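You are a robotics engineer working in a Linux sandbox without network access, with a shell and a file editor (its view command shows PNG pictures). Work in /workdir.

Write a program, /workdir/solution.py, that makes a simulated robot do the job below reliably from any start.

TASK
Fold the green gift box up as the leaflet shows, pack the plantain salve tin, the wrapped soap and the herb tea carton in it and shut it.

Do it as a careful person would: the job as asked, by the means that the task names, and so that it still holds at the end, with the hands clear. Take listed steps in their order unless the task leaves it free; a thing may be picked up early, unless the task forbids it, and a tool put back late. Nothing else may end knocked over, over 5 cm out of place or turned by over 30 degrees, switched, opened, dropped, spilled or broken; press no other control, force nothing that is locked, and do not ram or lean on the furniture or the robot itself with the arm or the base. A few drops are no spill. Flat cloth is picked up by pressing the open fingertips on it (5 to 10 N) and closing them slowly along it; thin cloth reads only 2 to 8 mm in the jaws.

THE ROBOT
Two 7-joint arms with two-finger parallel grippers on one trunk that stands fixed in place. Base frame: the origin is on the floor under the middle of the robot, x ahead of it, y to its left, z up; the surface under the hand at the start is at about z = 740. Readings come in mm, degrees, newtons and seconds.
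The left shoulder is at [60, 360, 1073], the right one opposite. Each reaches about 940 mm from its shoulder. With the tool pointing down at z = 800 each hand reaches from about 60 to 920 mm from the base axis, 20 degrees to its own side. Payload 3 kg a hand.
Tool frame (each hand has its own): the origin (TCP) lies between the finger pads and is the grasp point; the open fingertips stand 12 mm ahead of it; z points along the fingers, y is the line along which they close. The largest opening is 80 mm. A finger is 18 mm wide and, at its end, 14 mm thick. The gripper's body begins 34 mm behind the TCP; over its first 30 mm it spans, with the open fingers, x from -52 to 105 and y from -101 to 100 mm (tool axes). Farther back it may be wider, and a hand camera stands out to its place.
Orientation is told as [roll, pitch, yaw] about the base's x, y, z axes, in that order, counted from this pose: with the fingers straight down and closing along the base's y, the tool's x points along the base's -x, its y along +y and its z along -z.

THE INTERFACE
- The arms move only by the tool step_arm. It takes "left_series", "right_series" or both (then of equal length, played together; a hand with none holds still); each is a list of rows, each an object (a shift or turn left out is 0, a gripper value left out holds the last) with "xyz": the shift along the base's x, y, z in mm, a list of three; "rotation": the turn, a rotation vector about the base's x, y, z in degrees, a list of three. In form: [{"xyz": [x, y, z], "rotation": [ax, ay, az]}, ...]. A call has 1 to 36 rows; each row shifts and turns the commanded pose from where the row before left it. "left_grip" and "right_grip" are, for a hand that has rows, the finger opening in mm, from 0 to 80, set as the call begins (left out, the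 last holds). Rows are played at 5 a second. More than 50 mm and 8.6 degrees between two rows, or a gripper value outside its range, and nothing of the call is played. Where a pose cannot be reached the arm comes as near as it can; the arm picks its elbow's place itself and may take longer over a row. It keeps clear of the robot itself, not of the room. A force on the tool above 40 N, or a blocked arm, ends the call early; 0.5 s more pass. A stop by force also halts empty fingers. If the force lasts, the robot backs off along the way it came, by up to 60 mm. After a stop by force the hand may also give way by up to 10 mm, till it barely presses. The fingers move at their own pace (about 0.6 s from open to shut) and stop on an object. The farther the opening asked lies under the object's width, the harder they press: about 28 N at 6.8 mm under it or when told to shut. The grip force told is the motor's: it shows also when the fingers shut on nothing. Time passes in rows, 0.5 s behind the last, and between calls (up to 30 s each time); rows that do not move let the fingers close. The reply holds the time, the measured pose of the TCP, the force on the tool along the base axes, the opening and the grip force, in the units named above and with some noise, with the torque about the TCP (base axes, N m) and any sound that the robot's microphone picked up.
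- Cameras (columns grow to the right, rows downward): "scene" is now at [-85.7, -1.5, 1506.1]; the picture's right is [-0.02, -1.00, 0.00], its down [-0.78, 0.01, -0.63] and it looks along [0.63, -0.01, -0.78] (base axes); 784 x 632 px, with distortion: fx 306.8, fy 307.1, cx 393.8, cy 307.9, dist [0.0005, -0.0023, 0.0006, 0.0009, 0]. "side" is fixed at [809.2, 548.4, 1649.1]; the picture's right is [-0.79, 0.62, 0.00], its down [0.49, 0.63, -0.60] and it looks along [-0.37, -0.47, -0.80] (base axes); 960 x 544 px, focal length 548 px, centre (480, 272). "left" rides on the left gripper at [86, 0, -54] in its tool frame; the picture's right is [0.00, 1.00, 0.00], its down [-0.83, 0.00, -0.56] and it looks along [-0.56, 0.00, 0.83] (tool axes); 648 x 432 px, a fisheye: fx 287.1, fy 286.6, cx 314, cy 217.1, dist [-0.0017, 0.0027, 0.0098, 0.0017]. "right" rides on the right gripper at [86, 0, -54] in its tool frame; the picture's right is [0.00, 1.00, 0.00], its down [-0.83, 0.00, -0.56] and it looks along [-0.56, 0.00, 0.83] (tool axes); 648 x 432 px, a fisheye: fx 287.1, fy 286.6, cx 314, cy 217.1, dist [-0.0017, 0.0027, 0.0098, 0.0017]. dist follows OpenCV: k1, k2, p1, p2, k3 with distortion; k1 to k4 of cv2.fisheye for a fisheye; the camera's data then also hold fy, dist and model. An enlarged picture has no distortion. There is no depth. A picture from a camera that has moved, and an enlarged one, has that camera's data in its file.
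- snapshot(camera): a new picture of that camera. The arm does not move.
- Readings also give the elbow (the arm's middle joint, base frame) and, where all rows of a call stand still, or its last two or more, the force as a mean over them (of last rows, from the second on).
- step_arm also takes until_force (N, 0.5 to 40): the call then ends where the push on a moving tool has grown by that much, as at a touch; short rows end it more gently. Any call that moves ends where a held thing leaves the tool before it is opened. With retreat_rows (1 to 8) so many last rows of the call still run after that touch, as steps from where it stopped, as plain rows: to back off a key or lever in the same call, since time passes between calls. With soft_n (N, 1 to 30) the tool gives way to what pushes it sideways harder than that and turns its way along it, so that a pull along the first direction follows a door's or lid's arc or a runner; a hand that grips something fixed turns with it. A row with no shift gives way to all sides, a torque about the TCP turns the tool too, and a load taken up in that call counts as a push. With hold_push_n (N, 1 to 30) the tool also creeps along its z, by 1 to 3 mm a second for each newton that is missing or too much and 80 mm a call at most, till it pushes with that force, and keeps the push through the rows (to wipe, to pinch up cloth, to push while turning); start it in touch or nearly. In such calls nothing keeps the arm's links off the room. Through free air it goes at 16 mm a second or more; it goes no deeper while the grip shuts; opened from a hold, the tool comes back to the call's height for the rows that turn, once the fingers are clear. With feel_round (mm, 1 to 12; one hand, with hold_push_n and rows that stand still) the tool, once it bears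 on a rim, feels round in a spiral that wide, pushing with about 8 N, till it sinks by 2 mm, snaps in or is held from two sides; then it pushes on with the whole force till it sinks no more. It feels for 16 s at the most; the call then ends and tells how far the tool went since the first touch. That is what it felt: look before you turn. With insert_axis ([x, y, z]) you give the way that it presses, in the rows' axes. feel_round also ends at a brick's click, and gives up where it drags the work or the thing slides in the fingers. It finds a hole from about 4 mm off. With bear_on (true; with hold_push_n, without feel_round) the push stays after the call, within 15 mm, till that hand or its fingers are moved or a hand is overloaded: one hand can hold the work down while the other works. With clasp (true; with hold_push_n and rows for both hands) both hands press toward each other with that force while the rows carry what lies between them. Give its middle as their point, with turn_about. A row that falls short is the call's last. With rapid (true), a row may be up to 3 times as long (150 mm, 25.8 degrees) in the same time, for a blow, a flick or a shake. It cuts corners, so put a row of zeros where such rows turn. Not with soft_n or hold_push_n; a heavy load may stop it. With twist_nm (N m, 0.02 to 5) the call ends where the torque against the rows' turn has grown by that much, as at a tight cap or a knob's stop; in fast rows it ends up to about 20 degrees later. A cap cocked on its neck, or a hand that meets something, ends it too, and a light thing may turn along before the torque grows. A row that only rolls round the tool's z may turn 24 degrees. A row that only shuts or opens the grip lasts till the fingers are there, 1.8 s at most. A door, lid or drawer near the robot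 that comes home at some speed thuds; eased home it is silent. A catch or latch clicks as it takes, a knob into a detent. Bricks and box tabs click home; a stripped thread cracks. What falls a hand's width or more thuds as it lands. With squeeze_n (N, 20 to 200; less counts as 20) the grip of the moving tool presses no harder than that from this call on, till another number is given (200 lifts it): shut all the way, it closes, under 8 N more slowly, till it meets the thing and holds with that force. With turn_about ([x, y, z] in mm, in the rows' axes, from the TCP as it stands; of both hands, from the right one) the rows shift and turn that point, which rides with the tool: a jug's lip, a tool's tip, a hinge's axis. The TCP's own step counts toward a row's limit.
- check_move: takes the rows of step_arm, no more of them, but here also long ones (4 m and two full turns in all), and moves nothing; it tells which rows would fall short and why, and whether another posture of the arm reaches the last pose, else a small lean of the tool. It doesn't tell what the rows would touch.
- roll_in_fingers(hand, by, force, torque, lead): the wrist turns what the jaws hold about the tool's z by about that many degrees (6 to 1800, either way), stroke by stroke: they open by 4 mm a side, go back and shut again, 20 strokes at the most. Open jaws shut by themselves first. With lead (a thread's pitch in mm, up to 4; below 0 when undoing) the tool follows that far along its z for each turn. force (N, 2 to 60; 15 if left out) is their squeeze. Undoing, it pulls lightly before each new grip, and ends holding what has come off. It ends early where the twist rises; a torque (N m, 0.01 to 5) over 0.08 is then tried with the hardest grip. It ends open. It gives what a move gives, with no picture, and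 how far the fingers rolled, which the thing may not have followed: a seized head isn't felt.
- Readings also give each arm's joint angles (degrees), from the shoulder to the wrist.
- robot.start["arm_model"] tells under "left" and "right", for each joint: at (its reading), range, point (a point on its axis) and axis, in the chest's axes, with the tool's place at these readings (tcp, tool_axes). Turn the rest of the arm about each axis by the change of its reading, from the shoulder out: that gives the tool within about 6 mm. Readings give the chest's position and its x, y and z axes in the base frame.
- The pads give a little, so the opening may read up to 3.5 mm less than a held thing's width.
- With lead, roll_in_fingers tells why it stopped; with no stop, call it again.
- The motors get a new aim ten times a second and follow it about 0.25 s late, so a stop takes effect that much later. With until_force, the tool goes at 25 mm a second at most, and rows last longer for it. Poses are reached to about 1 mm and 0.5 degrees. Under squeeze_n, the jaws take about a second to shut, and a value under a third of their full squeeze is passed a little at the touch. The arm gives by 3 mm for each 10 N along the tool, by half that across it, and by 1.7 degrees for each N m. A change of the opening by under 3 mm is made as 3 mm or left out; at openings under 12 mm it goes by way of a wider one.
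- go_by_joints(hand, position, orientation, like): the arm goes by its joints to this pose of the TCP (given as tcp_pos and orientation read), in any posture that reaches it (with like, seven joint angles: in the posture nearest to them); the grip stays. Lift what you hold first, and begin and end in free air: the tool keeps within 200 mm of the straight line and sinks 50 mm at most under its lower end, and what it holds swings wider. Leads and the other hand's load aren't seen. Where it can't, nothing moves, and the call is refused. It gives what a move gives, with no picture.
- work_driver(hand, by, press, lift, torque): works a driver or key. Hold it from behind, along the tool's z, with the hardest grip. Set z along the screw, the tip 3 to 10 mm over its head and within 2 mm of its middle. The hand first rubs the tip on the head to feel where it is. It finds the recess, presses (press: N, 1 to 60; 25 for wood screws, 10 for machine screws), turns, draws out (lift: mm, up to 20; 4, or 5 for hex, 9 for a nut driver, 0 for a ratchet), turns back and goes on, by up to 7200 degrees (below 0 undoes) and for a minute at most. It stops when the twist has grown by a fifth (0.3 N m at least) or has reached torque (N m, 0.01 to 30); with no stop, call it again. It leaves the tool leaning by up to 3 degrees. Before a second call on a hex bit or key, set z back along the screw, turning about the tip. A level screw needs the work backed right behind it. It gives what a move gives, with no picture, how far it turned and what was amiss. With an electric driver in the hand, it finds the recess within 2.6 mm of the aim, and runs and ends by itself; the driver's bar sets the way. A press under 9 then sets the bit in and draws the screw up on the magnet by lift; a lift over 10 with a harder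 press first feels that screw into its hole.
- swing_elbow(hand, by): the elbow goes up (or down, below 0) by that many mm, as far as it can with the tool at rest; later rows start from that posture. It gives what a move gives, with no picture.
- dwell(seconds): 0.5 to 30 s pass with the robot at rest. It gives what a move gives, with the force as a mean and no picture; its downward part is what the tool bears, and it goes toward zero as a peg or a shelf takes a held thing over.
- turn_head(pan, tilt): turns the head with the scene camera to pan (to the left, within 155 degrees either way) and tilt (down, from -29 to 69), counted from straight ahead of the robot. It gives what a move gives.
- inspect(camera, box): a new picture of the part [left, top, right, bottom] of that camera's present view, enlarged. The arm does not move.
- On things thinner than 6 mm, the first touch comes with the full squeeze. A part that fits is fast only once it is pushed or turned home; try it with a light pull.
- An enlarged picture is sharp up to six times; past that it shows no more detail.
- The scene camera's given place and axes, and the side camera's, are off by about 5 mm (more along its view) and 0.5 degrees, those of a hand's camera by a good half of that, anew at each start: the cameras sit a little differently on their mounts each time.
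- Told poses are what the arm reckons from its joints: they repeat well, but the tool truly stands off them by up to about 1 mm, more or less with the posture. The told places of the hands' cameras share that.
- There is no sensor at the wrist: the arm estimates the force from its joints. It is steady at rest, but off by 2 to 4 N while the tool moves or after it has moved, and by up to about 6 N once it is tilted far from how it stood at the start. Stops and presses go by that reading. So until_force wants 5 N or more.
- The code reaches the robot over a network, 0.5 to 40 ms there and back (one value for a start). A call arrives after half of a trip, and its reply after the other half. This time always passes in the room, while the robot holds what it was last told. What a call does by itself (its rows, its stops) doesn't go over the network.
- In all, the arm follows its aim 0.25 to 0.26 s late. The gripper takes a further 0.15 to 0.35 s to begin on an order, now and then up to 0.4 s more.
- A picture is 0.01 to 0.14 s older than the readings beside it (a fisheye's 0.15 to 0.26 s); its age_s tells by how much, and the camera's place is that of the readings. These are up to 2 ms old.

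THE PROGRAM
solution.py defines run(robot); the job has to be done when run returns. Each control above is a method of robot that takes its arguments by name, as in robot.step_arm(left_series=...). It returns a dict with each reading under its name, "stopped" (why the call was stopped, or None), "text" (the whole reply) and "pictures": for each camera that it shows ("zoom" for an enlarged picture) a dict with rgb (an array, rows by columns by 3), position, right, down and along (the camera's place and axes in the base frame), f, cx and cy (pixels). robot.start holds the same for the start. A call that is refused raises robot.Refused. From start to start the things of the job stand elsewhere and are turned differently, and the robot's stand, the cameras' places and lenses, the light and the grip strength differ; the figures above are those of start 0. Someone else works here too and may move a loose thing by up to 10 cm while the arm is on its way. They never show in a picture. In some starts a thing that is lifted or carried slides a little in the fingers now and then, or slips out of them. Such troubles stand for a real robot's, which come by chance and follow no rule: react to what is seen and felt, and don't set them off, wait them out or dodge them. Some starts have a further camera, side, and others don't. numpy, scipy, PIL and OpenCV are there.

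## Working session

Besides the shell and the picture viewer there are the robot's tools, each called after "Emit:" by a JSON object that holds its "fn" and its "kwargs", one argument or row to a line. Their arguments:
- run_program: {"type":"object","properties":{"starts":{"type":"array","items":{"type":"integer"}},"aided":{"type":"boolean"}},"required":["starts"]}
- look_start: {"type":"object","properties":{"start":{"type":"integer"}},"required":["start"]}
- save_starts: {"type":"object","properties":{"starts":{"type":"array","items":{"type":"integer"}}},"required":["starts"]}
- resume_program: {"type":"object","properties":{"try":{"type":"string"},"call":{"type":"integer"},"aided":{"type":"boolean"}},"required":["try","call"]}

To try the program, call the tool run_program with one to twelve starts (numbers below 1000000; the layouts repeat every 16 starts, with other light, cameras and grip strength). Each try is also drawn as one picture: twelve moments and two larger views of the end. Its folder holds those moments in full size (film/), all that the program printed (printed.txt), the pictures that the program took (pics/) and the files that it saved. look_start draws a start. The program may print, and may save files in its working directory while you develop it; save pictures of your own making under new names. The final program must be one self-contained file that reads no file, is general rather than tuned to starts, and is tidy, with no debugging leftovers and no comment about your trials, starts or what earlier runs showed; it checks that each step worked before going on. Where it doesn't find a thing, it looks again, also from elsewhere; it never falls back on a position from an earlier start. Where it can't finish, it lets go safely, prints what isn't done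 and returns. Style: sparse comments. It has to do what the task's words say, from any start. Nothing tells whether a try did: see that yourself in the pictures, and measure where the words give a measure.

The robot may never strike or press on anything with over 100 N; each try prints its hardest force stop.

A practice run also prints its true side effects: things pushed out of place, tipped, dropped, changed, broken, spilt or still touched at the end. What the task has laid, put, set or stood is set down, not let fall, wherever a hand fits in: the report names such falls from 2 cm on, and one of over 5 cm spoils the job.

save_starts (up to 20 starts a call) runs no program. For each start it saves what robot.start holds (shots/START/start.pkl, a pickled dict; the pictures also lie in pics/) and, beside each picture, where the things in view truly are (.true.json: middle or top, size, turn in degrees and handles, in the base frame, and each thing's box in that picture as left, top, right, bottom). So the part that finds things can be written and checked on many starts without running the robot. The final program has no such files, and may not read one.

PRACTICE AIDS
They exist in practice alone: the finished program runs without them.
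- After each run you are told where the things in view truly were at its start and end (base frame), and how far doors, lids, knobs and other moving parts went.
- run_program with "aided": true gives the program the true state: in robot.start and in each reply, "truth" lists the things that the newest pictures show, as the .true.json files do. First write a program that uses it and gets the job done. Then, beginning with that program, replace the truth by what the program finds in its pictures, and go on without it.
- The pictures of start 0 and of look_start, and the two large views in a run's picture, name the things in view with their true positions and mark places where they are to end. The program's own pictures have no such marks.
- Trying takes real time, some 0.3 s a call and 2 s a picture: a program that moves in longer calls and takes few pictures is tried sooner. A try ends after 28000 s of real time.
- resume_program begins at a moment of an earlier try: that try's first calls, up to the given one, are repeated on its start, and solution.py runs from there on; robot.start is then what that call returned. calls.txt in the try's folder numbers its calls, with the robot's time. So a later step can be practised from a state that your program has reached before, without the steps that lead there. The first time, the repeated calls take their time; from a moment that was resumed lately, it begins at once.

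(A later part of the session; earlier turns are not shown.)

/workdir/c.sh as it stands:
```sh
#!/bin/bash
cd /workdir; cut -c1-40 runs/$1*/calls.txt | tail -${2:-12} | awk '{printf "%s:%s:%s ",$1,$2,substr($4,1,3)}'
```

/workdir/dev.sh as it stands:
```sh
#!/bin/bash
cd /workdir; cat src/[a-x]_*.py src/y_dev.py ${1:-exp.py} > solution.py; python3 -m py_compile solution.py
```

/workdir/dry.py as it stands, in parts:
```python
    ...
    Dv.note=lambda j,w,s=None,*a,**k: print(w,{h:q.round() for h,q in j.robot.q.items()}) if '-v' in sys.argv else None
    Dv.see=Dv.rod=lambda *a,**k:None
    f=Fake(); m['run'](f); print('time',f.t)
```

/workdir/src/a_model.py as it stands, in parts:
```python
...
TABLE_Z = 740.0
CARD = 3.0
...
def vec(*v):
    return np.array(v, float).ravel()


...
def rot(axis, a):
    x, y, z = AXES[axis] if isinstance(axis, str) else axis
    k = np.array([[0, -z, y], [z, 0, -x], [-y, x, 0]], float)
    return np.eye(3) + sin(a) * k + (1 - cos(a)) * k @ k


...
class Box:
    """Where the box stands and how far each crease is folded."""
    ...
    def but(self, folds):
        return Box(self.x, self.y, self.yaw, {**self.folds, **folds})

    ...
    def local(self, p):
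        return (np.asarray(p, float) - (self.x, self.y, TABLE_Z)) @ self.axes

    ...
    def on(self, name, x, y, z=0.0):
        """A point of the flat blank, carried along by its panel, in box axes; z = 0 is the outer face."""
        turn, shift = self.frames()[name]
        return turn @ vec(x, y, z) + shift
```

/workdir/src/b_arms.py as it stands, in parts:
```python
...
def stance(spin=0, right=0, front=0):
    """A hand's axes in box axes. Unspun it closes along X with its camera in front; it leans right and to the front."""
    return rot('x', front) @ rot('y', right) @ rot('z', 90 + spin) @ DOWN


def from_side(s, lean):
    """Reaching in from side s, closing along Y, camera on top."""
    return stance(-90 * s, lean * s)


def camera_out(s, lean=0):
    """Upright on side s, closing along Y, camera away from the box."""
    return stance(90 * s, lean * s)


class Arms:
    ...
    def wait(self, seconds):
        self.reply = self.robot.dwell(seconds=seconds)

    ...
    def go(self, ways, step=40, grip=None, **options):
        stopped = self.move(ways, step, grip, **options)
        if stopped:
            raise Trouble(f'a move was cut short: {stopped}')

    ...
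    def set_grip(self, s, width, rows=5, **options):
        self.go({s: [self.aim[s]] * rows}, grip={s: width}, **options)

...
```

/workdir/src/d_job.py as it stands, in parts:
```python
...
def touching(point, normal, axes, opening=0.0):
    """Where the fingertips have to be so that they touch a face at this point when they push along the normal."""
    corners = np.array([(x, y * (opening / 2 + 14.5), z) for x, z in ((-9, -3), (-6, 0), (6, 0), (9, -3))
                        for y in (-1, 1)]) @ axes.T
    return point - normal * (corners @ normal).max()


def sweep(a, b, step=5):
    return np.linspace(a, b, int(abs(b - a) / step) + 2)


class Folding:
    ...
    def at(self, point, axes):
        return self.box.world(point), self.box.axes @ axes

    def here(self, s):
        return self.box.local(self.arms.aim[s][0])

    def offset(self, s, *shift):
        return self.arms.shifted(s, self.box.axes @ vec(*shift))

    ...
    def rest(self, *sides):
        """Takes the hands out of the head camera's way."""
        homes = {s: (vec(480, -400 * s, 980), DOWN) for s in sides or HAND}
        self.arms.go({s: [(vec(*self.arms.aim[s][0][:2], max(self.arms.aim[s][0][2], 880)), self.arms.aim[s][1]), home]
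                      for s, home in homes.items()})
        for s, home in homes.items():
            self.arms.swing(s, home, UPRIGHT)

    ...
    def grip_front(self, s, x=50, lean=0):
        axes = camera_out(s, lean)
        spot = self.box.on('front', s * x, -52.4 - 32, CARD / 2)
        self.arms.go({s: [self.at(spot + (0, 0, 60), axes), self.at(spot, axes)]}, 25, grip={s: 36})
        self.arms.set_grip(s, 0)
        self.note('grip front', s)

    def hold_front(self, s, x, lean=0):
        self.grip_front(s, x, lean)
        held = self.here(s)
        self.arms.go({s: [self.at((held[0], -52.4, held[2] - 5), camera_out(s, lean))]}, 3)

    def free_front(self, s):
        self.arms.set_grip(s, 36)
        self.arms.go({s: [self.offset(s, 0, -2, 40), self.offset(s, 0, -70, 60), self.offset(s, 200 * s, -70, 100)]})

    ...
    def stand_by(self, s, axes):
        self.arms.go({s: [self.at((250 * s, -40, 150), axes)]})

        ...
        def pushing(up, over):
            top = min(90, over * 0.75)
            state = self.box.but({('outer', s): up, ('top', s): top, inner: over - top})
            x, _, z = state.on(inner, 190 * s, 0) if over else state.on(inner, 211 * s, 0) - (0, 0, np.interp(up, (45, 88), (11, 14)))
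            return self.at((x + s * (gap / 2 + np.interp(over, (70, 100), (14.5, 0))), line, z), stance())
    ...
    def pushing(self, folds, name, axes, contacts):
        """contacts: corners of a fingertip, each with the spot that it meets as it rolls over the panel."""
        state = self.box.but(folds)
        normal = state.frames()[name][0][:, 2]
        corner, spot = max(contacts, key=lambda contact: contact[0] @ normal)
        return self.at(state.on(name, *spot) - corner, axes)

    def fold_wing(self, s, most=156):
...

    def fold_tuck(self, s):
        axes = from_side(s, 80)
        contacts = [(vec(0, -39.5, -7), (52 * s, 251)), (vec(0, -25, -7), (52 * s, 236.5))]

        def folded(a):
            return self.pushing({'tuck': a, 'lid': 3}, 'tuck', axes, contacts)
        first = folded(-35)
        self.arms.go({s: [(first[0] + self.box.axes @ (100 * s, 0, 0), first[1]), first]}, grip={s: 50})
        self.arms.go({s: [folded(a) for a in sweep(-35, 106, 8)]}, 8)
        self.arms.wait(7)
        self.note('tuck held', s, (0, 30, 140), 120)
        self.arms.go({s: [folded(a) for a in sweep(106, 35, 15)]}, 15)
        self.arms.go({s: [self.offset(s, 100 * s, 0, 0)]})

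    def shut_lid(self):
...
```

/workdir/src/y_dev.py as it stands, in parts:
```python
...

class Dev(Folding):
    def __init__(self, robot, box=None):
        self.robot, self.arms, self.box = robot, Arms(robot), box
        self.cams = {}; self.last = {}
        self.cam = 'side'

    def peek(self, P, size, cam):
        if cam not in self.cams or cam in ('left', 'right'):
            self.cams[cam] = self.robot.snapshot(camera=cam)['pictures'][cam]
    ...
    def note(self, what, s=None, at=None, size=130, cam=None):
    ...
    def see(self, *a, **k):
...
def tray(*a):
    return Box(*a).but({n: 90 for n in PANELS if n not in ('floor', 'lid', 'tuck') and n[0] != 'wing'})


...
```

Emit:
{"fn": "resume_program", "kwargs": {
  "try": "037_start15",
  "call": 295,
  "aided": true
}}

```text
start 15: the program ran to its end; ended at 628 s after 66 calls; force stops 0; side effects: gift lid is still touched; picture: runs/040_start15/film.png
truly, at the start (base frame, mm): green gift box middle [611.0, -10.0, 741.0], turned -89.0 degrees; plantain salve tin middle [721.0, 208.0, 749.0], turned -94.0 degrees; green gift box inside top [615.0, -10.0, 743.0], turned -89.0 degrees; wrapped soap middle [591.0, 286.0, 749.0], turned 25.0 degrees; herb tea carton middle [736.0, -393.0, 749.0], turned -177.0 degrees; green gift box right front ear middle [534.0, -125.0, 741.0], turned to -0.0 degrees (shut 90.0, open 0.0); green gift box right wall top middle [614.0, -164.0, 741.0], turned to 0.0 degrees (shut 90.0, open 0.0); green gift box right outer wall middle [613.0, -132.0, 741.0], turned to -0.0 degrees (shut 90.0, open 0.0); green gift box right inner wall middle [615.0, -195.0, 741.0], turned to 0.0 degrees (shut 90.0, open 0.0); green gift box front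 wall middle [530.0, -12.0, 741.0], turned to -0.0 degrees (shut 90.0, open 0.0); green gift box left inner wall middle [607.0, 175.0, 741.0], turned to 0.0 degrees (shut 90.0, open 0.0); green gift box left front ear middle [529.0, 101.0, 741.0], turned to -0.0 degrees (shut 90.0, open 0.0); green gift box right back ear middle [693.0, -122.0, 741.0], turned to 0.0 degrees (shut 90.0, open 0.0); green gift box left wall top middle [608.0, 143.0, 741.0], turned to 0.0 degrees (shut 90.0, open 0.0); green gift box left outer wall middle [608.0, 112.0, 741.0], turned to -0.0 degrees (shut 90.0, open 0.0); green gift box back wall middle [692.0, -9.0, 741.0], turned to -0.0 degrees (shut 90.0, open 0.0)
truly, at the end (base frame, mm): green gift box middle [581.0, 0.0, 744.0], turned -90.0 degrees; plantain salve tin middle [721.0, 208.0, 749.0], turned -94.0 degrees; green gift box inside top [585.0, 0.0, 745.0], turned -90.0 degrees; wrapped soap middle [591.0, 286.0, 749.0], turned 25.0 degrees; herb tea carton middle [736.0, -393.0, 749.0], turned -177.0 degrees; green gift box back wall middle [631.0, 0.0, 775.0], turned to 91.4 degrees (shut 90.0, open 0.0); green gift box tuck flap middle [506.0, 0.0, 789.0], turned to 30.7 degrees (shut 90.0, open 0.0); green gift box front wall middle [527.0, 0.0, 770.0], turned to 90.1 degrees (shut 90.0, open 0.0); green gift box lid middle [579.0, 0.0, 802.0], turned to 86.7 degrees (shut 90.0, open 0.0); green gift box right lid wing middle [578.0, -82.0, 782.0], turned to 88.8 degrees (shut 90.0, open 0.0); green gift box left lid wing middle [579.0, 82.0, 782.0], turned to 90.7 degrees (shut 90.0, open 0.0); green gift box right front ear middle [550.0, -90.0, 770.0], turned to 89.4 degrees (shut 90.0, open 0.0); green gift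 box left front ear middle [551.0, 90.0, 770.0], turned to 89.4 degrees (shut 90.0, open 0.0); green gift box right wall top middle [578.0, -90.0, 801.0], turned to 90.1 degrees (shut 90.0, open 0.0); green gift box left wall top middle [579.0, 90.0, 801.0], turned to 89.7 degrees (shut 90.0, open 0.0); green gift box right back ear middle [608.0, -90.0, 772.0], turned to 89.5 degrees (shut 90.0, open 0.0)
truly, parts that move: green gift box right front ear turns from 90 (shut) to 0 (open) degrees: -0 at the start, -0 to 89.4 on the way, 89.4 at the end; green gift box right wall top turns from 90 (shut) to 0 (open) degrees: 0 at the start, 0 to 90.2 on the way, 90.1 at the end; green gift box right outer wall turns from 90 (shut) to 0 (open) degrees: -0 at the start, -0 to 89.5 on the way, 89.5 at the end; green gift box right inner wall turns from 90 (shut) to 0 (open) degrees: 0 at the start, 0 to 89.1 on the way, 89.1 at the end; green gift box front wall turns from 90 (shut) to 0 (open) degrees: -0 at the start, -0 to 90.6 on the way, 90.1 at the end; green gift box left inner wall turns from 90 (shut) to 0 (open) degrees: 0 at the start, 0 to 89.6 on the way, 89.6 at the end; green gift box left front ear turns from 90 (shut) to 0 (open) degrees: -0 at the start, -0 to 89.4 on the way, 89.4 at the end; green gift box right back ear turns from 90 (shut) to 0 (open) degrees: 0 at the start, 0 to 89.5 on the way, 89.5 at the end
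[503] grip front: l p[-48.4 -52.7  33.9] e[-0.4 -0.3  0.4] F[ 0.1 -0.8 -1.3] g3.0 q[ -3  35  35 132  21   9 -88]
[520] tuck held: r p[ 53.9  47.8 174.7] e[ 1.9  0.3 14.6] F[-0.8 -1.  34.2] g50.3 front=90 innerL=90 topL=90 outerL=90 tuck=72 wingR=4 beL=89 lid=7 back=89 topR=90 box[-0. -1.  1.] yaw-1.0 tilt0
[524] tuck: l p[-48.7 -51.6  32.9] e[-0.7  0.8  4.4] F[ 0.1 -0.7 10.2] g3.0 wingR=1 back=90 lid=2 innerR=89 box[0. 0. 2.] yaw0.0 tilt0
[529] wing 90: r p[ 85.1  49.6 113.1] e[ 0.6 -1.5 -0.4] F[-1.8  2.9 -1.3] g50.0 wingR=89 beR=90 outerR=90 lid=-0 box[-1.  1.  3.] yaw0.0 tilt1
[540] wing held: r p[ 59.3  71.1 113.7] e[ 0.8 -1.3 -0.2] F[-2.  -0.4 -0.6] g50.0 wingR=143 lid=-5 tuck=41 box[-2.  3.  1.] yaw1.0 tilt0
[544] wing: r p[178.2  51.4 112. ] e[-0.6 -0.6  0.1] F[-3.4  1.5 -0.7] g50.0 wingR=84 lid=-1 box[-1.  1.  2.] yaw0.0 tilt0
  see Box(585.6,0.9,-90.3) front~90 back~89 tuck=40 feL=89 beL=89 outerL=90 topL=90 innerL=90 feR=89 beR=89 wingR=84 outerR=90 topR=90 innerR=89 res 0.6
[572] grip front: r p[  9.9 -52.7  34. ] e[-0.1 -0.2  0.5] F[ 0.6 -0.4  0.5] g3.0 q[ 26  34  10 117 -12  30 -45]
[579] wing 90: l p[-85.1  53.1 114.9] e[-0.6 -0.3  0.2] F[ 0.2  0.5 -1.2] g50.0 wingL=90 box[-0.2  0.4  2. ] yaw-0.7 tilt0
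[590] wing held: l p[-59.2  73.7 114.5] e[-0.7 -1.1  0.6] F[ 2.  -1.5  0.7] g50.3 wingL=153 lid=-4 tuck=37 back=88 box[-0.2  1.4  1. ] yaw-0.7 tilt0
[594] wing: l p[-176.6   54.   113.4] e[ 2.2 -0.3  0.3] F[ 2.6 -0.6 -1.2] g50.0 wingL=91 lid=-1 box[-0.2  1.4  2. ] yaw-0.7 tilt0
  see Box(586.6,0.7,-90.4) front~90 back~90 lid~-2 tuck=37 feL=89 beL=89 wingL=91 outerL=90 topL=90 innerL=90 feR=89 beR=89 wingR=84 outerR=90 topR=90 innerR=89 res 0.8
[620] 22: r p[  1.1 -27.9 128.6] e[1.1 0.2 0.3] F[0.4 0.6 1.4] g59.9 tuck=42 lid=47 wingR=88 back=91 box[ 0.7 -5.6  1. ] yaw0.4 tilt0
  see Box(581.1,0.3,-90.0) front=90 back=91 lid=47 tuck=42 feL~89 beL=90 wingL=91 outerL=90 topL=90 innerL=90 feR~89 beR~89 wingR=88 outerR~90 topR=90 innerR~89 res 0.6
[622] stop: l p[-0.6 61.4 44.8] e[-0.6 -0.1 -0.2] F[1.  1.3 0.4] g0.0 q[   6   60   24   74   15   68 -173]
[624] 50: r p[  0.6 -44.8  94.4] e[0.6 1.2 0. ] F[ 0.1 -0.7  2.9] g59.9 tuck=41 lid=69 box[ 0.3 -0.1  1. ] yaw-0.0 tilt0
[626] 62: r p[  0.2 -50.4  75.2] e[0.2 0.9 0.2] F[0.8 0.6 2.1] g59.9 lid=80 box[ 0.3 -0.1  2. ] yaw-0.0 tilt0
[628] 72: r p[  0.3 -53.8  63.6] e[0.3 2.7 5.1] F[ 2.9  0.4 11.8] g59.9 tuck=31 lid=87 feR=89 feL=89 box[ 0.3 -0.1  4. ] yaw-0.0 tilt2
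```

```bash
cd /workdir
sed -i 's/sweep(-35, 106, 8)/sweep(-35, 112, 8)/; s/sweep(106, 35, 15)/sweep(112, 35, 15)/' src/d_job.py
cat > exp.py <<'E'

START=tray(557.9,-11.5,-93.1)
def main(j,A):
    for s in (1,-1):
        j.stand_by(-s,camera_out(-s)); j.stand_by(s,from_side(s,80))
        A.go({-s:[j.at((-100*s,-110,110),camera_out(-s)),j.at((0,-110,100),camera_out(-s))]})
        if s>0:
            j.grip_front(-s,10); held=j.here(-s); j.box=Box(585,0,-90,j.box.folds)
            A.go({-s:[j.at(held,camera_out(-s)),j.at(held-(0,0,5),camera_out(-s))]},5)
        else: j.hold_front(-s,10)
        j.fold_wing(s)
        if s>0: j.fold_tuck(s)
        j.free_front(-s)
        j.rest(); j.see()
    j.shut_lid()
E
./dev.sh; python3 dry.py
```

```text
time 132.90000000000003
```

Emit:
{"fn": "resume_program", "kwargs": {
  "try": "037_start15",
  "call": 295,
  "aided": true
}}

```text
start 15: the program ran to its end; ended at 531 s after 18 calls; force stops 1, the hardest at 44 N; side effects: gift front is still touched; gift flap is still touched; picture: runs/041_start15/film.png
truly, at the start (base frame, mm): green gift box middle [611.0, -10.0, 741.0], turned -89.0 degrees; plantain salve tin middle [721.0, 208.0, 749.0], turned -94.0 degrees; green gift box inside top [615.0, -10.0, 743.0], turned -89.0 degrees; wrapped soap middle [591.0, 286.0, 749.0], turned 25.0 degrees; herb tea carton middle [736.0, -393.0, 749.0], turned -177.0 degrees; green gift box right front ear middle [534.0, -125.0, 741.0], turned to -0.0 degrees (shut 90.0, open 0.0); green gift box right wall top middle [614.0, -164.0, 741.0], turned to 0.0 degrees (shut 90.0, open 0.0); green gift box right outer wall middle [613.0, -132.0, 741.0], turned to -0.0 degrees (shut 90.0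, open 0.0); green gift box right inner wall middle [615.0, -195.0, 741.0], turned to 0.0 degrees (shut 90.0, open 0.0); green gift box front wall middle [530.0, -12.0, 741.0], turned to -0.0 degrees (shut 90.0, open 0.0); green gift box left inner wall middle [607.0, 175.0, 741.0], turned to 0.0 degrees (shut 90.0, open 0.0); green gift box left front ear middle [529.0, 101.0, 741.0], turned to -0.0 degrees (shut 90.0, open 0.0); green gift box right back ear middle [693.0, -122.0, 741.0], turned to 0.0 degrees (shut 90.0, open 0.0); green gift box left wall top middle [608.0, 143.0, 741.0], turned to 0.0 degrees (shut 90.0, open 0.0); green gift box left outer wall middle [608.0, 112.0, 741.0], turned to -0.0 degrees (shut 90.0, open 0.0); green gift box back wall middle [692.0, -9.0, 741.0], turned to -0.0 degrees (shut 90.0, open 0.0)
truly, at the end (base frame, mm): green gift box middle [583.0, -1.0, 743.0], turned -90.0 degrees; plantain salve tin middle [721.0, 208.0, 749.0], turned -94.0 degrees; green gift box inside top [587.0, -1.0, 745.0], turned -90.0 degrees; wrapped soap middle [591.0, 286.0, 749.0], turned 25.0 degrees; herb tea carton middle [736.0, -393.0, 749.0], turned -177.0 degrees; green gift box front wall middle [530.0, -1.0, 770.0], turned to 90.4 degrees (shut 90.0, open 0.0); green gift box tuck flap middle [611.0, -1.0, 918.0], turned to 53.0 degrees (shut 90.0, open 0.0); green gift box right lid wing middle [612.0, -83.0, 853.0], turned to 90.7 degrees (shut 90.0, open 0.0); green gift box left wall top middle [582.0, 89.0, 800.0], turned to 89.7 degrees (shut 90.0, open 0.0); green gift box left outer wall middle [583.0, 93.0, 772.0], turned to 89.5 degrees (shut 90.0, open 0.0); green gift box lid middle [633.0, -1.0, 853.0], turned to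 0.9 degrees (shut 90.0, open 0.0); green gift box back wall middle [635.0, -1.0, 774.0], turned to 89.0 degrees (shut 90.0, open 0.0); green gift box right inner wall middle [582.0, -87.0, 772.0], turned to 89.1 degrees (shut 90.0, open 0.0); green gift box right wall top middle [581.0, -91.0, 800.0], turned to 90.2 degrees (shut 90.0, open 0.0); green gift box right outer wall middle [582.0, -95.0, 772.0], turned to 89.5 degrees (shut 90.0, open 0.0); green gift box right back ear middle [612.0, -91.0, 772.0], turned to 89.4 degrees (shut 90.0, open 0.0)
truly, parts that move: green gift box right front ear turns from 90 (shut) to 0 (open) degrees: -0 at the start, -0 to -0 on the way, -0 at the end; green gift box right wall top turns from 90 (shut) to 0 (open) degrees: 0 at the start, 0 to 90.2 on the way, 90.2 at the end; green gift box right outer wall turns from 90 (shut) to 0 (open) degrees: -0 at the start, -0 to 89.5 on the way, 89.5 at the end; green gift box right inner wall turns from 90 (shut) to 0 (open) degrees: 0 at the start, 0 to 89.1 on the way, 89.1 at the end; green gift box front wall turns from 90 (shut) to 0 (open) degrees: -0 at the start, -0 to 90.5 on the way, 90.4 at the end; green gift box left inner wall turns from 90 (shut) to 0 (open) degrees: 0 at the start, 0 to 89.6 on the way, 89.6 at the end; green gift box left front ear turns from 90 (shut) to 0 (open) degrees: -0 at the start, -0 to -0 on the way, -0 at the end; green gift box right back ear turns from 90 (shut) to 0 (open) degrees: 0 at the start, 0 to 89.5 on the way, 89.4 at the end
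[503] grip front: l p[-10.3 -52.6  33.6] e[-0.3 -0.2  0.1] F[-0.5 -0.9 -0.9] g3.0 q[ 28  32  10 121 -12  27 -46]
[511] wing 90: r p[ 86.1  50.6 113.3] e[ 1.6 -0.5 -0.2] F[-0.9  2.6 -2.3] g50.0 front=90 wingR=90 topR=90 beR=90 innerL=90 topL=90 outerR=90 innerR=89 outerL=90 back=91 box[ 1. -0.  2.] yaw0.0 tilt1
[522] wing held: r p[ 59.   71.6 113.5] e[ 0.5 -0.9 -0.3] F[-2.9 -0.9  0.4] g50.0 wingR=153 lid=-4 back=89 box[0. 1. 1.] yaw0.0 tilt0
[525] wing: r p[178.5  51.  111.6] e[-0.3 -1.  -0.3] F[-3.1  2.3 -0.9] g50.0 wingR=91 beL=89 lid=-1 box[0. 1. 2.] yaw0.0 tilt0
a move was cut short: stopped in row 18 (right hand): the force on the tool passed its limit at 44 N (the readings are from after the stop); the commanded pose is now the measured one ['fold_tuck:472', 'go:199']
[531] fail: l p[ -9.6 -55.   31.6] e[ 0.4 -2.6  3.1] F[-0.5 -3.7  2.2] g3.0 q[ 26  34  10 118 -11  29 -46] stopped in row 18 (right hand): the force on the tool passed its limit at 44 N (the readings are from after the stop); the commanded pose is now the measured one
[531] fail: r p[ 56.1  55.3 192.3] e[0. 0. 0.] F[-3.1  6.2  7.4] g48.8 q[  6  33   5 111  92  74  38]
```

```bash
cd /workdir; ./c.sh 041 8
cat > exp.py <<'E'

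START=tray(585,0,-90).but({('wing',1):91})
def main(j,A):
    A.set_grip(-1,36)
    j.hold_front(-1,48,24)
    j.fold_tuck(1)
    j.free_front(-1)
    j.rest(); j.see()
    s=-1
    j.stand_by(-s,camera_out(-s)); j.stand_by(s,from_side(s,80))
    A.go({-s:[j.at((-100*s,-110,110),camera_out(-s)),j.at((0,-110,100),camera_out(-s))]})
    j.hold_front(-s,10)
    j.fold_wing(s)
    j.free_front(-s)
    j.rest(); j.see()
    j.shut_lid()
E
./dev.sh; python3 dry.py
```

```text
306:513.4:ste 307:521.9:dwe 308:521.9:ins 309:523.8:ste 310:524.8:ste 311:524.8:ins 312:527.3:ste 313:531.3:ste time 110.00000000000003
```

Emit:
{"fn": "resume_program", "kwargs": {
  "try": "041_start15",
  "call": 310,
  "aided": true
}}

```text
start 15: the program ran to its end; ended at 632 s after 54 calls; force stops 0; side effects: gift back is still touched; gift flap is still touched; picture: runs/042_start15/film.png
truly, at the start (base frame, mm): green gift box middle [611.0, -10.0, 741.0], turned -89.0 degrees; plantain salve tin middle [721.0, 208.0, 749.0], turned -94.0 degrees; green gift box inside top [615.0, -10.0, 743.0], turned -89.0 degrees; wrapped soap middle [591.0, 286.0, 749.0], turned 25.0 degrees; herb tea carton middle [736.0, -393.0, 749.0], turned -177.0 degrees; green gift box right front ear middle [534.0, -125.0, 741.0], turned to -0.0 degrees (shut 90.0, open 0.0); green gift box right wall top middle [614.0, -164.0, 741.0], turned to 0.0 degrees (shut 90.0, open 0.0); green gift box right outer wall middle [613.0, -132.0, 741.0], turned to -0.0 degrees (shut 90.0, open 0.0); green gift box right inner wall middle [615.0, -195.0, 741.0], turned to 0.0 degrees (shut 90.0, open 0.0); green gift box front wall middle [530.0, -12.0, 741.0], turned to -0.0 degrees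 (shut 90.0, open 0.0); green gift box left inner wall middle [607.0, 175.0, 741.0], turned to 0.0 degrees (shut 90.0, open 0.0); green gift box left front ear middle [529.0, 101.0, 741.0], turned to -0.0 degrees (shut 90.0, open 0.0); green gift box right back ear middle [693.0, -122.0, 741.0], turned to 0.0 degrees (shut 90.0, open 0.0); green gift box left wall top middle [608.0, 143.0, 741.0], turned to 0.0 degrees (shut 90.0, open 0.0); green gift box left outer wall middle [608.0, 112.0, 741.0], turned to -0.0 degrees (shut 90.0, open 0.0); green gift box back wall middle [692.0, -9.0, 741.0], turned to -0.0 degrees (shut 90.0, open 0.0)
truly, at the end (base frame, mm): green gift box middle [594.0, -3.0, 741.0], turned -92.0 degrees; plantain salve tin middle [721.0, 208.0, 749.0], turned -94.0 degrees; green gift box inside top [598.0, -3.0, 743.0], turned -92.0 degrees; wrapped soap middle [591.0, 286.0, 749.0], turned 25.0 degrees; herb tea carton middle [736.0, -393.0, 749.0], turned -177.0 degrees; green gift box back wall middle [646.0, -5.0, 770.0], turned to 91.1 degrees (shut 90.0, open 0.0); green gift box front wall middle [541.0, -1.0, 770.0], turned to 90.0 degrees (shut 90.0, open 0.0); green gift box lid middle [626.0, -4.0, 846.0], turned to 21.1 degrees (shut 90.0, open 0.0); green gift box tuck flap middle [596.0, -3.0, 870.0], turned to 132.8 degrees (shut 90.0, open 0.0); green gift box right front ear middle [560.0, -92.0, 769.0], turned to 89.4 degrees (shut 90.0, open 0.0); green gift box left front ear middle [568.0, 88.0, 769.0], turned to 89.4 degrees (shut 90.0, open 0.0); green gift box left lid wing middle [610.0, 79.0, 838.0], turned to 87.8 degrees (shut 90.0, open 0.0); green gift box right back ear middle [619.0, -94.0, 768.0],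 turned to 89.5 degrees (shut 90.0, open 0.0); green gift box right wall top middle [590.0, -93.0, 799.0], turned to 90.2 degrees (shut 90.0, open 0.0); green gift box left wall top middle [598.0, 87.0, 799.0], turned to 89.7 degrees (shut 90.0, open 0.0); green gift box left inner wall middle [597.0, 83.0, 771.0], turned to 89.6 degrees (shut 90.0, open 0.0)
truly, parts that move: green gift box right front ear turns from 90 (shut) to 0 (open) degrees: -0 at the start, -0 to 89.4 on the way, 89.4 at the end; green gift box right wall top turns from 90 (shut) to 0 (open) degrees: 0 at the start, 0 to 90.2 on the way, 90.2 at the end; green gift box right outer wall turns from 90 (shut) to 0 (open) degrees: -0 at the start, -0 to 89.5 on the way, 89.5 at the end; green gift box right inner wall turns from 90 (shut) to 0 (open) degrees: 0 at the start, 0 to 89.1 on the way, 89.1 at the end; green gift box front wall turns from 90 (shut) to 0 (open) degrees: -0 at the start, -0 to 91.1 on the way, 90 at the end; green gift box left inner wall turns from 90 (shut) to 0 (open) degrees: 0 at the start, 0 to 89.6 on the way, 89.6 at the end; green gift box left front ear turns from 90 (shut) to 0 (open) degrees: -0 at the start, -0 to 89.5 on the way, 89.4 at the end; green gift box right back ear turns from 90 (shut) to 0 (open) degrees: 0 at the start, 0 to 89.5 on the way, 89.5 at the end
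[531] grip front: l p[-48.6 -54.5  28.5] e[-0.6 -2.1 -5. ] F[0.6 1.4 0.4] g3.0 q[ -6  38  35 130   9   9 -78]
[546] tuck held: r p[ 50.7  49.9 168.9] e[-1.3  1.6 11.4] F[-2.3  0.7 25.2] g50.0 front=91 innerL=90 outerL=90 topL=90 wingR=91 tuck=85 lid=6 beL=89 back=89 topR=90 box[ 1. -2.  1.] yaw0.0 tilt0
  see Box(587.1,-3.1,-92.4) front~90 back~90 tuck=48 feL=90 beL=90 outerL=90 topL=90 innerL=90 feR~90 beR=90 wingR=91 outerR=90 topR=90 innerR=89 res 0.9
[579] grip front: r p[ 10.2 -52.2  33.6] e[0.2 0.5 0.1] F[0.4 0.1 0.5] g3.0 q[ 26  34   9 117 -11  29 -44]
[586] wing 90: l p[-84.9  49.8 111.8] e[-0.4 -0.6 -1.1] F[ 0.7  0.3 -1.4] g50.0 wingL=91 innerR=89 lid=0 outerR=90 back=90 box[-0.2  1.9  2. ] yaw-0.6 tilt0
[597] wing held: l p[-59.5  71.1 113.5] e[-1.  -0.7 -0.2] F[ 2.  -0.8 -1.3] g50.0 wingL=149 lid=-4 tuck=40 back=89 box[-0.2  1.9  1. ] yaw-0.6 tilt0
[600] wing: l p[-178.9   51.   111.2] e[-0.2 -0.3 -0.1] F[ 3.9  1.  -1. ] g50.0 wingL=88 beR=89 lid=-1 box[-0.2  1.9  1. ] yaw-0.6 tilt0
  see Box(588.9,-3.3,-92.7) front~90 back~89 tuck=40 feL=89 beL=89 wingL=88 outerL=90 topL=90 innerL=90 feR~90 beR=89 wingR=91 outerR=90 topR=90 innerR=89 res 0.6
[625] 22: r p[  0.3 -28.1 131.3] e[ 0.3 -0.7  2.6] F[ 0.1 -1.2  5.3] g59.9 tuck=94 lid=32 back=91 box[0.5 4.2 1. ] yaw-0.3 tilt0
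  see Box(593.7,-3.5,-92.7) front=90 back=91 lid=33 tuck=93 feL~89 beL=90 wingL=88 outerL=90 topL=90 innerL=90 feR~90 beR~89 wingR=91 outerR~89 topR=90 innerR~89 res 0.5
[627] stop: l p[-0.5 62.8 45.8] e[-0.5  1.2  0.8] F[ 0.5  3.9 -0.3] g0.0 q[   8   64   23   65   14   73 -174]
[629] 50: r p[  0.4 -45.8  94.8] e[0.4 0.8 1.1] F[-0.5 -0.3  3.8] g59.9 tuck=84 lid=20 box[-0.5  0.2  1. ] yaw0.7 tilt0
[631] 62: r p[ -0.4 -51.1  82.5] e[-0.4  0.7  8.2] F[ 3.7 -6.8 16.6] g59.9 tuck=104 lid=31 box[-0.5  0.2  4. ] yaw-0.3 tilt2
[632] 72: r p[  0.8 -56.8  58.9] e[0.8 0.1 1.1] F[-1.1 -1.5  3.6] g59.9 lid=21 tuck=133 feR=89 feL=89 box[-0.5  0.2  1. ] yaw0.7 tilt0
```

```bash
cd /workdir && python3 - <<'E'
p='src/d_job.py'; t=open(p).read()
t=t[:t.index("    def fold_tuck(self, s):")]
t+='''    def fold_tuck(self):
        axes = from_side(1, 80)
        contacts = [(vec(0, -39.5, -7), (52, 253)), (vec(0, -25, -7), (52, 238.5))]

        def folded(a):
            return self.pushing({'tuck': a, 'lid': np.interp(a, (0, 40, 70, 110), (0, 5, 6, 8))}, 'tuck', axes, contacts)
        self.hold_front(-1, 48, 24)
        first = folded(-35)
        self.arms.go({1: [(first[0] + self.box.axes @ (100, 0, 0), first[1]), first]}, grip={1: 50})
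        self.arms.go({1: [folded(a) for a in sweep(-35, 76, 8)]}, 8)
        self.note('tuck 76', 1, (0, 30, 140), 120)
        self.free_front(-1)
        self.note('tuck free', 1, (0, 30, 140), 120)
        self.arms.go({1: [folded(a) for a in sweep(76, 114, 8)]}, 8)
        self.arms.wait(5)
        self.note('tuck held', 1, (0, 30, 140), 120)
        self.arms.go({1: [folded(a) for a in sweep(114, 45, 12)]}, 15)
        self.note('tuck off', 1, (0, 30, 140), 120)

    def crease_lid(self):
        axes = from_side(1, 80)

        def on_ridge(a, above=0):
            return self.at(self.box.but({'lid': a}).on('lid', 52, 211, CARD / 2) + (0, 0, 9 + above), axes)
        start = self.box.folds['lid']
        self.arms.go({1: [on_ridge(start, 30)] * 3}, grip={1: 0})
        self.arms.go({1: [on_ridge(start, 12)] + [on_ridge(a, np.interp(a, (0, 25), (4, 0))) for a in sweep(start, 85)]}, 9)
        self.arms.wait(8)
        self.note('lid held', 1, (0, 0, 70), 120)
        self.arms.go({1: [on_ridge(a) for a in sweep(85, 50, 10)] + [on_ridge(50, 30)]}, 15)
        self.arms.go({1: [self.offset(1, 100, 0, 0)]})

    def shut_lid(self):
        axes, behind = stance(), rot('y', -28) @ stance(-180, 0, -28)
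        contacts = [(vec(0, 6, 0), (0, 247)), (vec(0, 9, 3), (0, 243))]

        def folded(lid, tuck):
            return self.pushing({'lid': lid, 'tuck': tuck}, 'tuck', axes, contacts)
        stop = touching(vec(0, 55, 45), vec(0, -1, 0), behind)
        lid, tuck = self.box.folds['lid'], self.box.folds['tuck']
        first = folded(lid, tuck)
        self.arms.go({1: [self.at((200, -60, 190), axes), (first[0] + (0, 0, 50), first[1]), (first[0] + (0, 0, 10), first[1])],
                      -1: [self.at((-250, 90, 120), behind), self.at(stop + (-80, 45, 0), behind), self.at(stop + (0, 12, 0), behind)]},
                     grip={1: 60, -1: 0})
        self.arms.go({-1: [self.at(stop, behind)], 1: [first]}, 5)
        self.note('stop', -1)
        for path in (((lid + 3, tuck + 8), (55, 85)), ((56, 95), (56, 105), (57, 114)), ((62, 113), (66, 110), (70, 107))):
            self.arms.go({1: [folded(*p) for p in path]}, 4)
            self.note(f'{path[-1]}', 1, (0, 0, 90), 130)
        self.arms.go({1: [self.offset(1, 0, -20, 2)], -1: [self.offset(-1, 0, 10, 0)]}, 5)
        self.arms.go({1: [self.offset(1, 0, 0, 70), self.at((0, -25, 135), axes)],
                      -1: [self.at(stop + (-80, 45, 0), behind), self.at((-250, 90, 120), behind)]})
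        self.note('in', 1, (0, 0, 90), 130)
        self.arms.go({1: [self.at((0, -20, 95), axes), self.at((0, -25, 70), axes), self.at((0, -26, 62), axes)]}, 8)
        self.note('down', 1, (0, 0, 60), 130)
        self.arms.go({1: [self.at((0, -26, 56), axes)]}, 3)
        self.arms.wait(8)
        self.note('pressed', 1, (0, 0, 60), 130)
        self.arms.go({1: [self.offset(1, 0, 0, 70)]}, 20)
'''
t=t.replace('''        self.arms.go({s: [self.offset(s, 0, -2, 40), self.offset(s, 0, -70, 60), self.offset(s, 200 * s, -70, 100)]})''',
'''        x, _, z = -self.arms.aim[s][1][:, 2] @ self.box.axes * 42
        self.arms.go({s: [self.offset(s, x, -8, z), self.offset(s, 2 * x, -70, 60), self.offset(s, 200 * s, -70, 100)]})''')
t+='''

class Packing(Folding):
    def pick(self, s, name):
        x, y, yaw = self.find(name)
        width = GOODS[name][1]
        axes = rot('z', yaw) @ stance()
        spot = vec(x, y, TABLE_Z + 9) + axes[:, 0] * (0 if name == 'tin' else 4)
        self.arms.go({s: [(spot + (0, 0, 90), axes), (spot + (0, 0, 25), axes)]}, grip={s: min(80, width + 28)})
        self.arms.go({s: [(spot, axes)]}, 10)
        self.arms.set_grip(s, 0, 7, squeeze_n=20)
        self.note('picked', s)
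        self.arms.go({s: [(spot + (0, 0, 30), axes)]}, 15)

    def pack(self, s, name, x, z):
        self.pick(s, name)
        width, axes = GOODS[name][1], stance()
        self.arms.go({s: [self.at((250 * s, max(-5, self.here(s)[1]), 40), axes), self.at((250 * s, -8, 40), axes), self.at((190 * s, -8, 40), axes),
                          self.at((135 * s, -8, 82), axes), self.at((x, -8, 82), axes), self.at((x, -5, 35), axes)]}, 30)
        self.arms.go({s: [self.at((x, -5, z), axes)]}, 6)
        self.arms.set_grip(s, width + 7, squeeze_n=200)
        self.note('put', s, (0, 0, 20), 80)
        if x:
            side = np.sign(x)
            self.arms.go({s: [self.at((x, -5, 32), axes)]}, 10)
            self.arms.go({s: [self.at((x - side * (width / 2 + 20), -5, 32), axes)] * 4}, grip={s: 0})
            self.arms.go({s: [self.at((x - side * (width / 2 + 20), -5, 16.5), axes), self.at((side * 17, -5, 16.5), axes)]}, 6)
            self.arms.go({s: [self.at((side * 12, -5, 17), axes)]})
        self.arms.go({s: [self.offset(s, 0, -2, 70), self.at((250 * s, -30, 120), axes)]})
        self.see()
        for n in GOODS: print('  ', n, self.box.local(self.things[FULL[n]]['centre']), self.things[FULL[n]]['yaw'], self.things[FULL[n]]['tilt']) if FULL[n] in self.things else 0
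'''
t="\nGOODS = {'soap': (70, 44, 18), 'carton': (76, 42, 19), 'tin': (53, 53, 18)}"+t
open(p,'w').write(t)
p='src/y_dev.py'; t=open(p).read()
t=t.replace("class Dev(Folding):","FULL={'soap':'wrapped soap','tin':'plantain salve tin','carton':'herb tea carton'}\nclass Dev(Packing):\n    def find(self, n):\n        return {'soap':(591,286,25-90),'tin':(721,208,-90),'carton':(736,-393,3-90)}[n]\n")
open(p,'w').write(t)
E
cat > exp.py <<'E'

START=tray(557.9,-11.5,-93.1)
def main(j,A):
    j.pack(-1,'soap',-30,16); j.pack(1,'carton',31,16); j.pack(-1,'tin',0,24)
    for s in (-1,1):
        j.stand_by(-s,camera_out(-s)); j.stand_by(s,from_side(s,80))
        A.go({-s:[j.at((-100*s,-110,110),camera_out(-s)),j.at((0,-110,100),camera_out(-s))]})
        if s<0:
            j.grip_front(-s,10); held=j.here(-s); j.box=Box(585,0,-90,j.box.folds)
            A.go({-s:[j.at(held,camera_out(-s)),j.at(held-(0,0,5),camera_out(-s))]},5)
        else: j.hold_front(-s,10)
        j.fold_wing(s)
        if s>0:
            A.set_grip(-1,36); j.fold_tuck(); j.see(); j.crease_lid()
        else: j.free_front(-s)
        j.rest(); j.see()
    j.shut_lid()
    j.rest(); A.wait(10); j.see()
E
./dev.sh; sed -i 's/Dv.see=Dv.rod=/Dv.things={}; Dv.see=Dv.rod=/' dry.py; python3 dry.py
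```

```text
time 252.29999999999998
```

Emit:
{"fn": "resume_program", "kwargs": {
  "try": "037_start15",
  "call": 295,
  "aided": true
}}

```text
start 15: the program ran to its end; ended at 665 s after 99 calls; force stops 1, the hardest at 48 N; side effects: gift lid is still touched; gift flap is still touched; picture: runs/043_start15/film.png
truly, at the start (base frame, mm): green gift box middle [611.0, -10.0, 741.0], turned -89.0 degrees; plantain salve tin middle [721.0, 208.0, 749.0], turned -94.0 degrees; green gift box inside top [615.0, -10.0, 743.0], turned -89.0 degrees; wrapped soap middle [591.0, 286.0, 749.0], turned 25.0 degrees; herb tea carton middle [736.0, -393.0, 749.0], turned -177.0 degrees; green gift box right front ear middle [534.0, -125.0, 741.0], turned to -0.0 degrees (shut 90.0, open 0.0); green gift box right wall top middle [614.0, -164.0, 741.0], turned to 0.0 degrees (shut 90.0, open 0.0); green gift box right outer wall middle [613.0, -132.0, 741.0], turned to -0.0 degrees (shut 90.0, open 0.0); green gift box right inner wall middle [615.0, -195.0, 741.0], turned to 0.0 degrees (shut 90.0, open 0.0); green gift box front wall middle [530.0, -12.0, 741.0], turned to -0.0 degrees (shut 90.0, open 0.0); green gift box left inner wall middle [607.0, 175.0, 741.0], turned to 0.0 degrees (shut 90.0, open 0.0); green gift box left front ear middle [529.0, 101.0, 741.0], turned to -0.0 degrees (shut 90.0, open 0.0); green gift box right back ear middle [693.0, -122.0, 741.0], turned to 0.0 degrees (shut 90.0, open 0.0); green gift box left wall top middle [608.0, 143.0, 741.0], turned to 0.0 degrees (shut 90.0, open 0.0); green gift box left outer wall middle [608.0, 112.0, 741.0], turned to -0.0 degrees (shut 90.0, open 0.0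); green gift box back wall middle [692.0, -9.0, 741.0], turned to -0.0 degrees (shut 90.0, open 0.0)
truly, at the end (base frame, mm): green gift box middle [570.0, 23.0, 742.0], turned -91.0 degrees; plantain salve tin middle [584.0, 19.0, 752.0], turned -94.0 degrees; green gift box inside top [574.0, 23.0, 743.0], turned -91.0 degrees; wrapped soap middle [579.0, 72.0, 752.0], turned -1.0 degrees; herb tea carton middle [575.0, -31.0, 753.0], turned 177.0 degrees; green gift box right lid wing middle [578.0, -58.0, 834.0], turned to 93.8 degrees (shut 90.0, open 0.0); green gift box tuck flap middle [573.0, 23.0, 913.0], turned to -26.6 degrees (shut 90.0, open 0.0); green gift box lid middle [598.0, 22.0, 843.0], turned to 28.5 degrees (shut 90.0, open 0.0); green gift box right wall top middle [569.0, -68.0, 799.0], turned to 90.1 degrees (shut 90.0, open 0.0); green gift box right inner wall middle [569.0, -64.0, 771.0], turned to 89.2 degrees (shut 90.0, open 0.0); green gift box right outer wall middle [569.0, -71.0, 770.0], turned to 89.5 degrees (shut 90.0, open 0.0); green gift box right back ear middle [598.0, -68.0, 768.0], turned to 89.5 degrees (shut 90.0, open 0.0); green gift box back wall middle [623.0, 22.0, 770.0], turned to 90.3 degrees (shut 90.0, open 0.0); green gift box front wall middle [518.0, 24.0, 770.0], turned to 90.1 degrees (shut 90.0, open 0.0); green gift box left lid wing middle [587.0, 119.0, 837.0], turned to 43.5 degrees (shut 90.0, open 0.0); green gift box left wall top middle [572.0, 113.0, 798.0], turned to 95.2 degrees (shut 90.0, open 0.0)
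truly, parts that move: green gift box right front ear turns from 90 (shut) to 0 (open) degrees: -0 at the start, -0 to 89.4 on the way, 89.4 at the end; green gift box right wall top turns from 90 (shut) to 0 (open) degrees: 0 at the start, 0 to 90.2 on the way, 90.1 at the end; green gift box right outer wall turns from 90 (shut) to 0 (open) degrees: -0 at the start, -0 to 89.5 on the way, 89.5 at the end; green gift box right inner wall turns from 90 (shut) to 0 (open) degrees: 0 at the start, 0 to 89.2 on the way, 89.2 at the end; green gift box front wall turns from 90 (shut) to 0 (open) degrees: -0 at the start, -0 to 90.8 on the way, 90.1 at the end; green gift box left inner wall turns from 90 (shut) to 0 (open) degrees: 0 at the start, 0 to 89.6 on the way, 89.6 at the end; green gift box left front ear turns from 90 (shut) to 0 (open) degrees: -0 at the start, -0 to 89.5 on the way, 89.4 at the end; green gift box right back ear turns from 90 (shut) to 0 (open) degrees: 0 at the start, 0 to 89.5 on the way, 89.5 at the end
grip front: r p[ 11.6 -51.7  32.8] e[ 1.6  0.4 -0.7] F[ 0.5 -0.2 -0.7] g3.0 q[ 26  31  10 123 -12  27 -41]
[573] wing 90: l p[-84.3  52.4 113.4] e[ 0.2 -0.2 -0.6] F[ 0.3  0.4 -1. ] g50.0 wingL=93 box[0. 1. 2.] yaw0.0 tilt0
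[584] wing held: l p[-57.4  73.9 114. ] e[ 1.1 -0.1  0.1] F[ 1.7 -0.9 -1. ] g50.3 wingL=158 lid=-4 box[0. 2. 1.] yaw0.0 tilt0
[587] wing: l p[-177.4   53.4  113.2] e[ 1.4 -0.2  0.8] F[ 3.5  0.9 -1.4] g50.0 wingL=94 lid=-2 box[0. 2. 1.] yaw0.0 tilt0
  see Box(586.5,0.4,-90.3) front~90 back~90 lid~-2 feL=90 beL=89 wingL=94 outerL=90 topL=90 innerL=90 feR~90 beR=89 outerR=90 topR=90 innerR=89 res 0.7
[612] grip front: l p[ -9.6 -52.5  33.8] e[ 0.4 -0.3  0.3] F[ 1.4 -0.7  0. ] g3.0 q[ 26  34  10 117 -12  30 -46]
[618] wing 90: r p[ 85.1  53.9 115.2] e[ 0.6 -0.2 -0.1] F[-0.9  0.6 -1.8] g50.0 wingR=90 back=90 box[0.4 0.5 2. ] yaw0.3 tilt0
[629] wing held: r p[ 58.7  74.9 114.3] e[ 0.2 -0.6  0.3] F[-2.2 -2.3 -1.5] g50.3 wingR=158 lid=-4 back=88 box[-0.6  0.5  1. ] yaw0.3 tilt0
[632] wing: r p[178.2  54.2 113.9] e[-0.6 -0.8  0.3] F[-5.   2.3 -1.2] g50.0 wingR=94 lid=-1 box[-0.6  0.5  1. ] yaw0.3 tilt0
[638] grip front: l p[-47.8 -52.4  34.1] e[ 0.2 -0.3  0.6] F[ 2.4 -0.4  0.9] g3.0 q[ -7  38  36 130   9  10 -78]
[645] tuck 76: r p[ 52.5  41.1 174.4] e[0.5 0.3 0.4] F[-2.9  1.2 -0.6] g50.0 tuck=19 lid=4 box[-18.6  -0.6   1. ] yaw0.3 tilt0
[651] tuck free: r p[ 52.1  41.3 173.6] e[ 0.1  0.5 -0.4] F[-3.1  1.3 -1.2] g50.0 wingL=48 box[-19.6  -0.6   1. ] yaw-0.7 tilt0
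[658] tuck held: r p[ 52.5  40.4 152. ] e[ 0.5 -0.  -1.1] F[-4.6  0.8 -0.1] g50.0  box[-19.6  -0.6   1. ] yaw-0.7 tilt0
[660] tuck off: r p[ 53.   53.4 194.7] e[ 1.   0.3 -0.4] F[-4.5  0.8 -2.7] g50.0  box[-19.6  -0.6   1. ] yaw-0.7 tilt0
  see Box(586.4,20.2,-90.9) front=90 back=89 lid=3 tuck=19 feL=89 beL~89 wingL=48 outerL~90 topL=90 innerL~90 feR=89 beR=89 wingR=94 outerR=90 topR=90 innerR=89 res 0.5
a move was cut short: stopped in row 14 (right hand): the force on the tool passed its limit at 48 N (the readings are from after the stop); the commanded pose is now the measured one ['crease_lid:492', 'go:199']
[665] fail: l p[-226.7 -125.1  128.8] e[ 0.1 -0.4  0.3] F[-0.2 -0.2  1.1] g35.9 q[ -82   15   90  154   22   24 -104] stopped in row 14 (right hand): the force on the tool passed its limit at 48 N (the readings are from after the stop); the commanded pose is now the measured one
[665] fail: r p[ 53.  -13.  155.5] e[0. 0. 0.] F[-4.6  3.4  4.6] g3.0 q[  3  31  13 122  97  69  25]
```

```bash
cd /workdir && head -19 runs/043*/printed.txt | cut -c1-200; grep -n "go_by" runs/043*/calls.txt | tail -4; ./c.sh 043 100 | cut -c1-900
```

```text
[496] picked: l p[-297.3   13.1    9.1] e[-0.4 -0.4  0.1] F[ 0.6 -0.7  1. ] g43.7 q[  5  31   3 128  -5  20  37]
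[503] put: l p[-29.8  -4.9  15.6] e[ 0.2  0.1 -0.4] F[-0.8 -0.5 -0.8] g50.3 front=90 innerL=90 outerL=90 back=89 topL=90 beL=89 innerR=89 outerR=90 topR=90 box[-0.5  0.1  1. ] yaw0.1 tilt0
  see Box(558.1,-11.0,-93.1) front=90 back=89 feL=90 beL=89 outerL=90 topL=90 innerL=90 feR~90 beR~90 outerR~90 topR=90 innerR~90 res 0.6
   soap [-52.   -0.9  12. ] -4.0 0
   carton [372.  197.9   9. ] -177.0 0
   tin [-227.4  151.     9. ] -94.0 0
[518] picked: r p[372.4 193.7   9.6] e[-0.  -0.2  0.6] F[-0.2 -0.9 -0.5] g40.0 q[-4 47  1 96  0 37 -6]
[527] put: r p[31.7 -5.4 15.6] e[ 0.7 -0.4 -0.4] F[-0.9  0.3  0.1] g48.8 beR=89 wingR=1 box[-0.  -0.1  1. ] yaw0.1 tilt0
  see Box(557.9,-11.0,-93.1) front~91 back~89 feL=90 beL=89 outerL=90 topL=90 innerL=90 feR~90 beR=89 outerR=90 topR=90 innerR=89 res 0.6
   soap [-52.   -0.8  12. ] -4.0 0
   carton [52.2 -1.1 12. ] 177.0 0
   tin [-227.5  151.     9. ] -94.0 0
[541] picked: l p[-226.4  151.6    8.9] e[ 1.1  0.6 -0.1] F[1.1 0.6 0. ] g52.2 q[ 7 48  6 94 -8 38 18]
[549] put: l p[ 1.2 -4.8 24.3] e[1.2 0.2 0.3] F[ 0.6 -0.7  0.3] g59.9  box[0.  0.1 1. ] yaw0.1 tilt0
  see Box(557.9,-11.0,-93.1) front~91 back~89 feL=90 beL=89 outerL=90 topL=90 innerL=90 feR~90 beR=89 outerR=90 topR=90 innerR=89 res 0.6
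   soap [-52.   -0.8  12. ] -4.0 0
   carton [52.2 -1.1 12. ] 177.0 0
   tin [ 1.3 -4.9 12. ] -98.0 0
[565] grip front: r p[ 11.6 -51.7  32.8] e[ 1.6  0.4 -0.7] F[ 0.5 -0.2 -0.7] g3.0 q[ 26  31  10 123 -12  27 -41]
294:294 488.4 s go_by_joints
295:295 489.4 s go_by_joints
357:357 597.3 s go_by_joints
358:358 598.1 s go_by_joints
295:489.4:go_ 296:491.5:ste 297:492.6:ste 298:495.6:ste 299:496.5:ste 300:500.4:ste 301:501.7:ste 302:503.4:ste 303:503.4:sna 304:503.5:ins 305:504.4:ste 306:505.9:ste 307:508.1:ste 308:508.8:ste 309:511.2:ste 310:511.2:ins 311:511.3:sna 312:511.3:ins 313:513.9:ste 314:515.0:ste 315:518.0:ste 316:518.9:ste 317:524.0:ste 318:525.3:ste 319:527.2:ste 320:527.3:ins 321:528.2:ste 322:529.7:ste 323:531.8:ste 324:532.5:ste 325:535.0:ste 326:535.0:ins 327:535.0:ins 328:537.1:ste 329:538.2:ste 330:541.3:ste 331:542.2:ste 332:546.6:ste 333:547.5:ste 334:549.2:ste 335:549.2:ins 336:551.5:ste 337:551.6:ins 338:551.6:ins 339:555.0:ste 340:559.3:ste 341:561.4:ste 342:563.1:ste 343:565.2:ste 344:567.2:ste 345:569.1:ste 346:572.8:ste 347:572.8:ins 348:575.4:ste 349:583.9:dwe 350:583.9:ins 351:585.8:ste 352:586.7:ste 353:586.7:ins 354:589.1:ste 355:591.6:ste 356:596.1:ste 357:597.3:go_ 358:598.1:go_ 359:
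```

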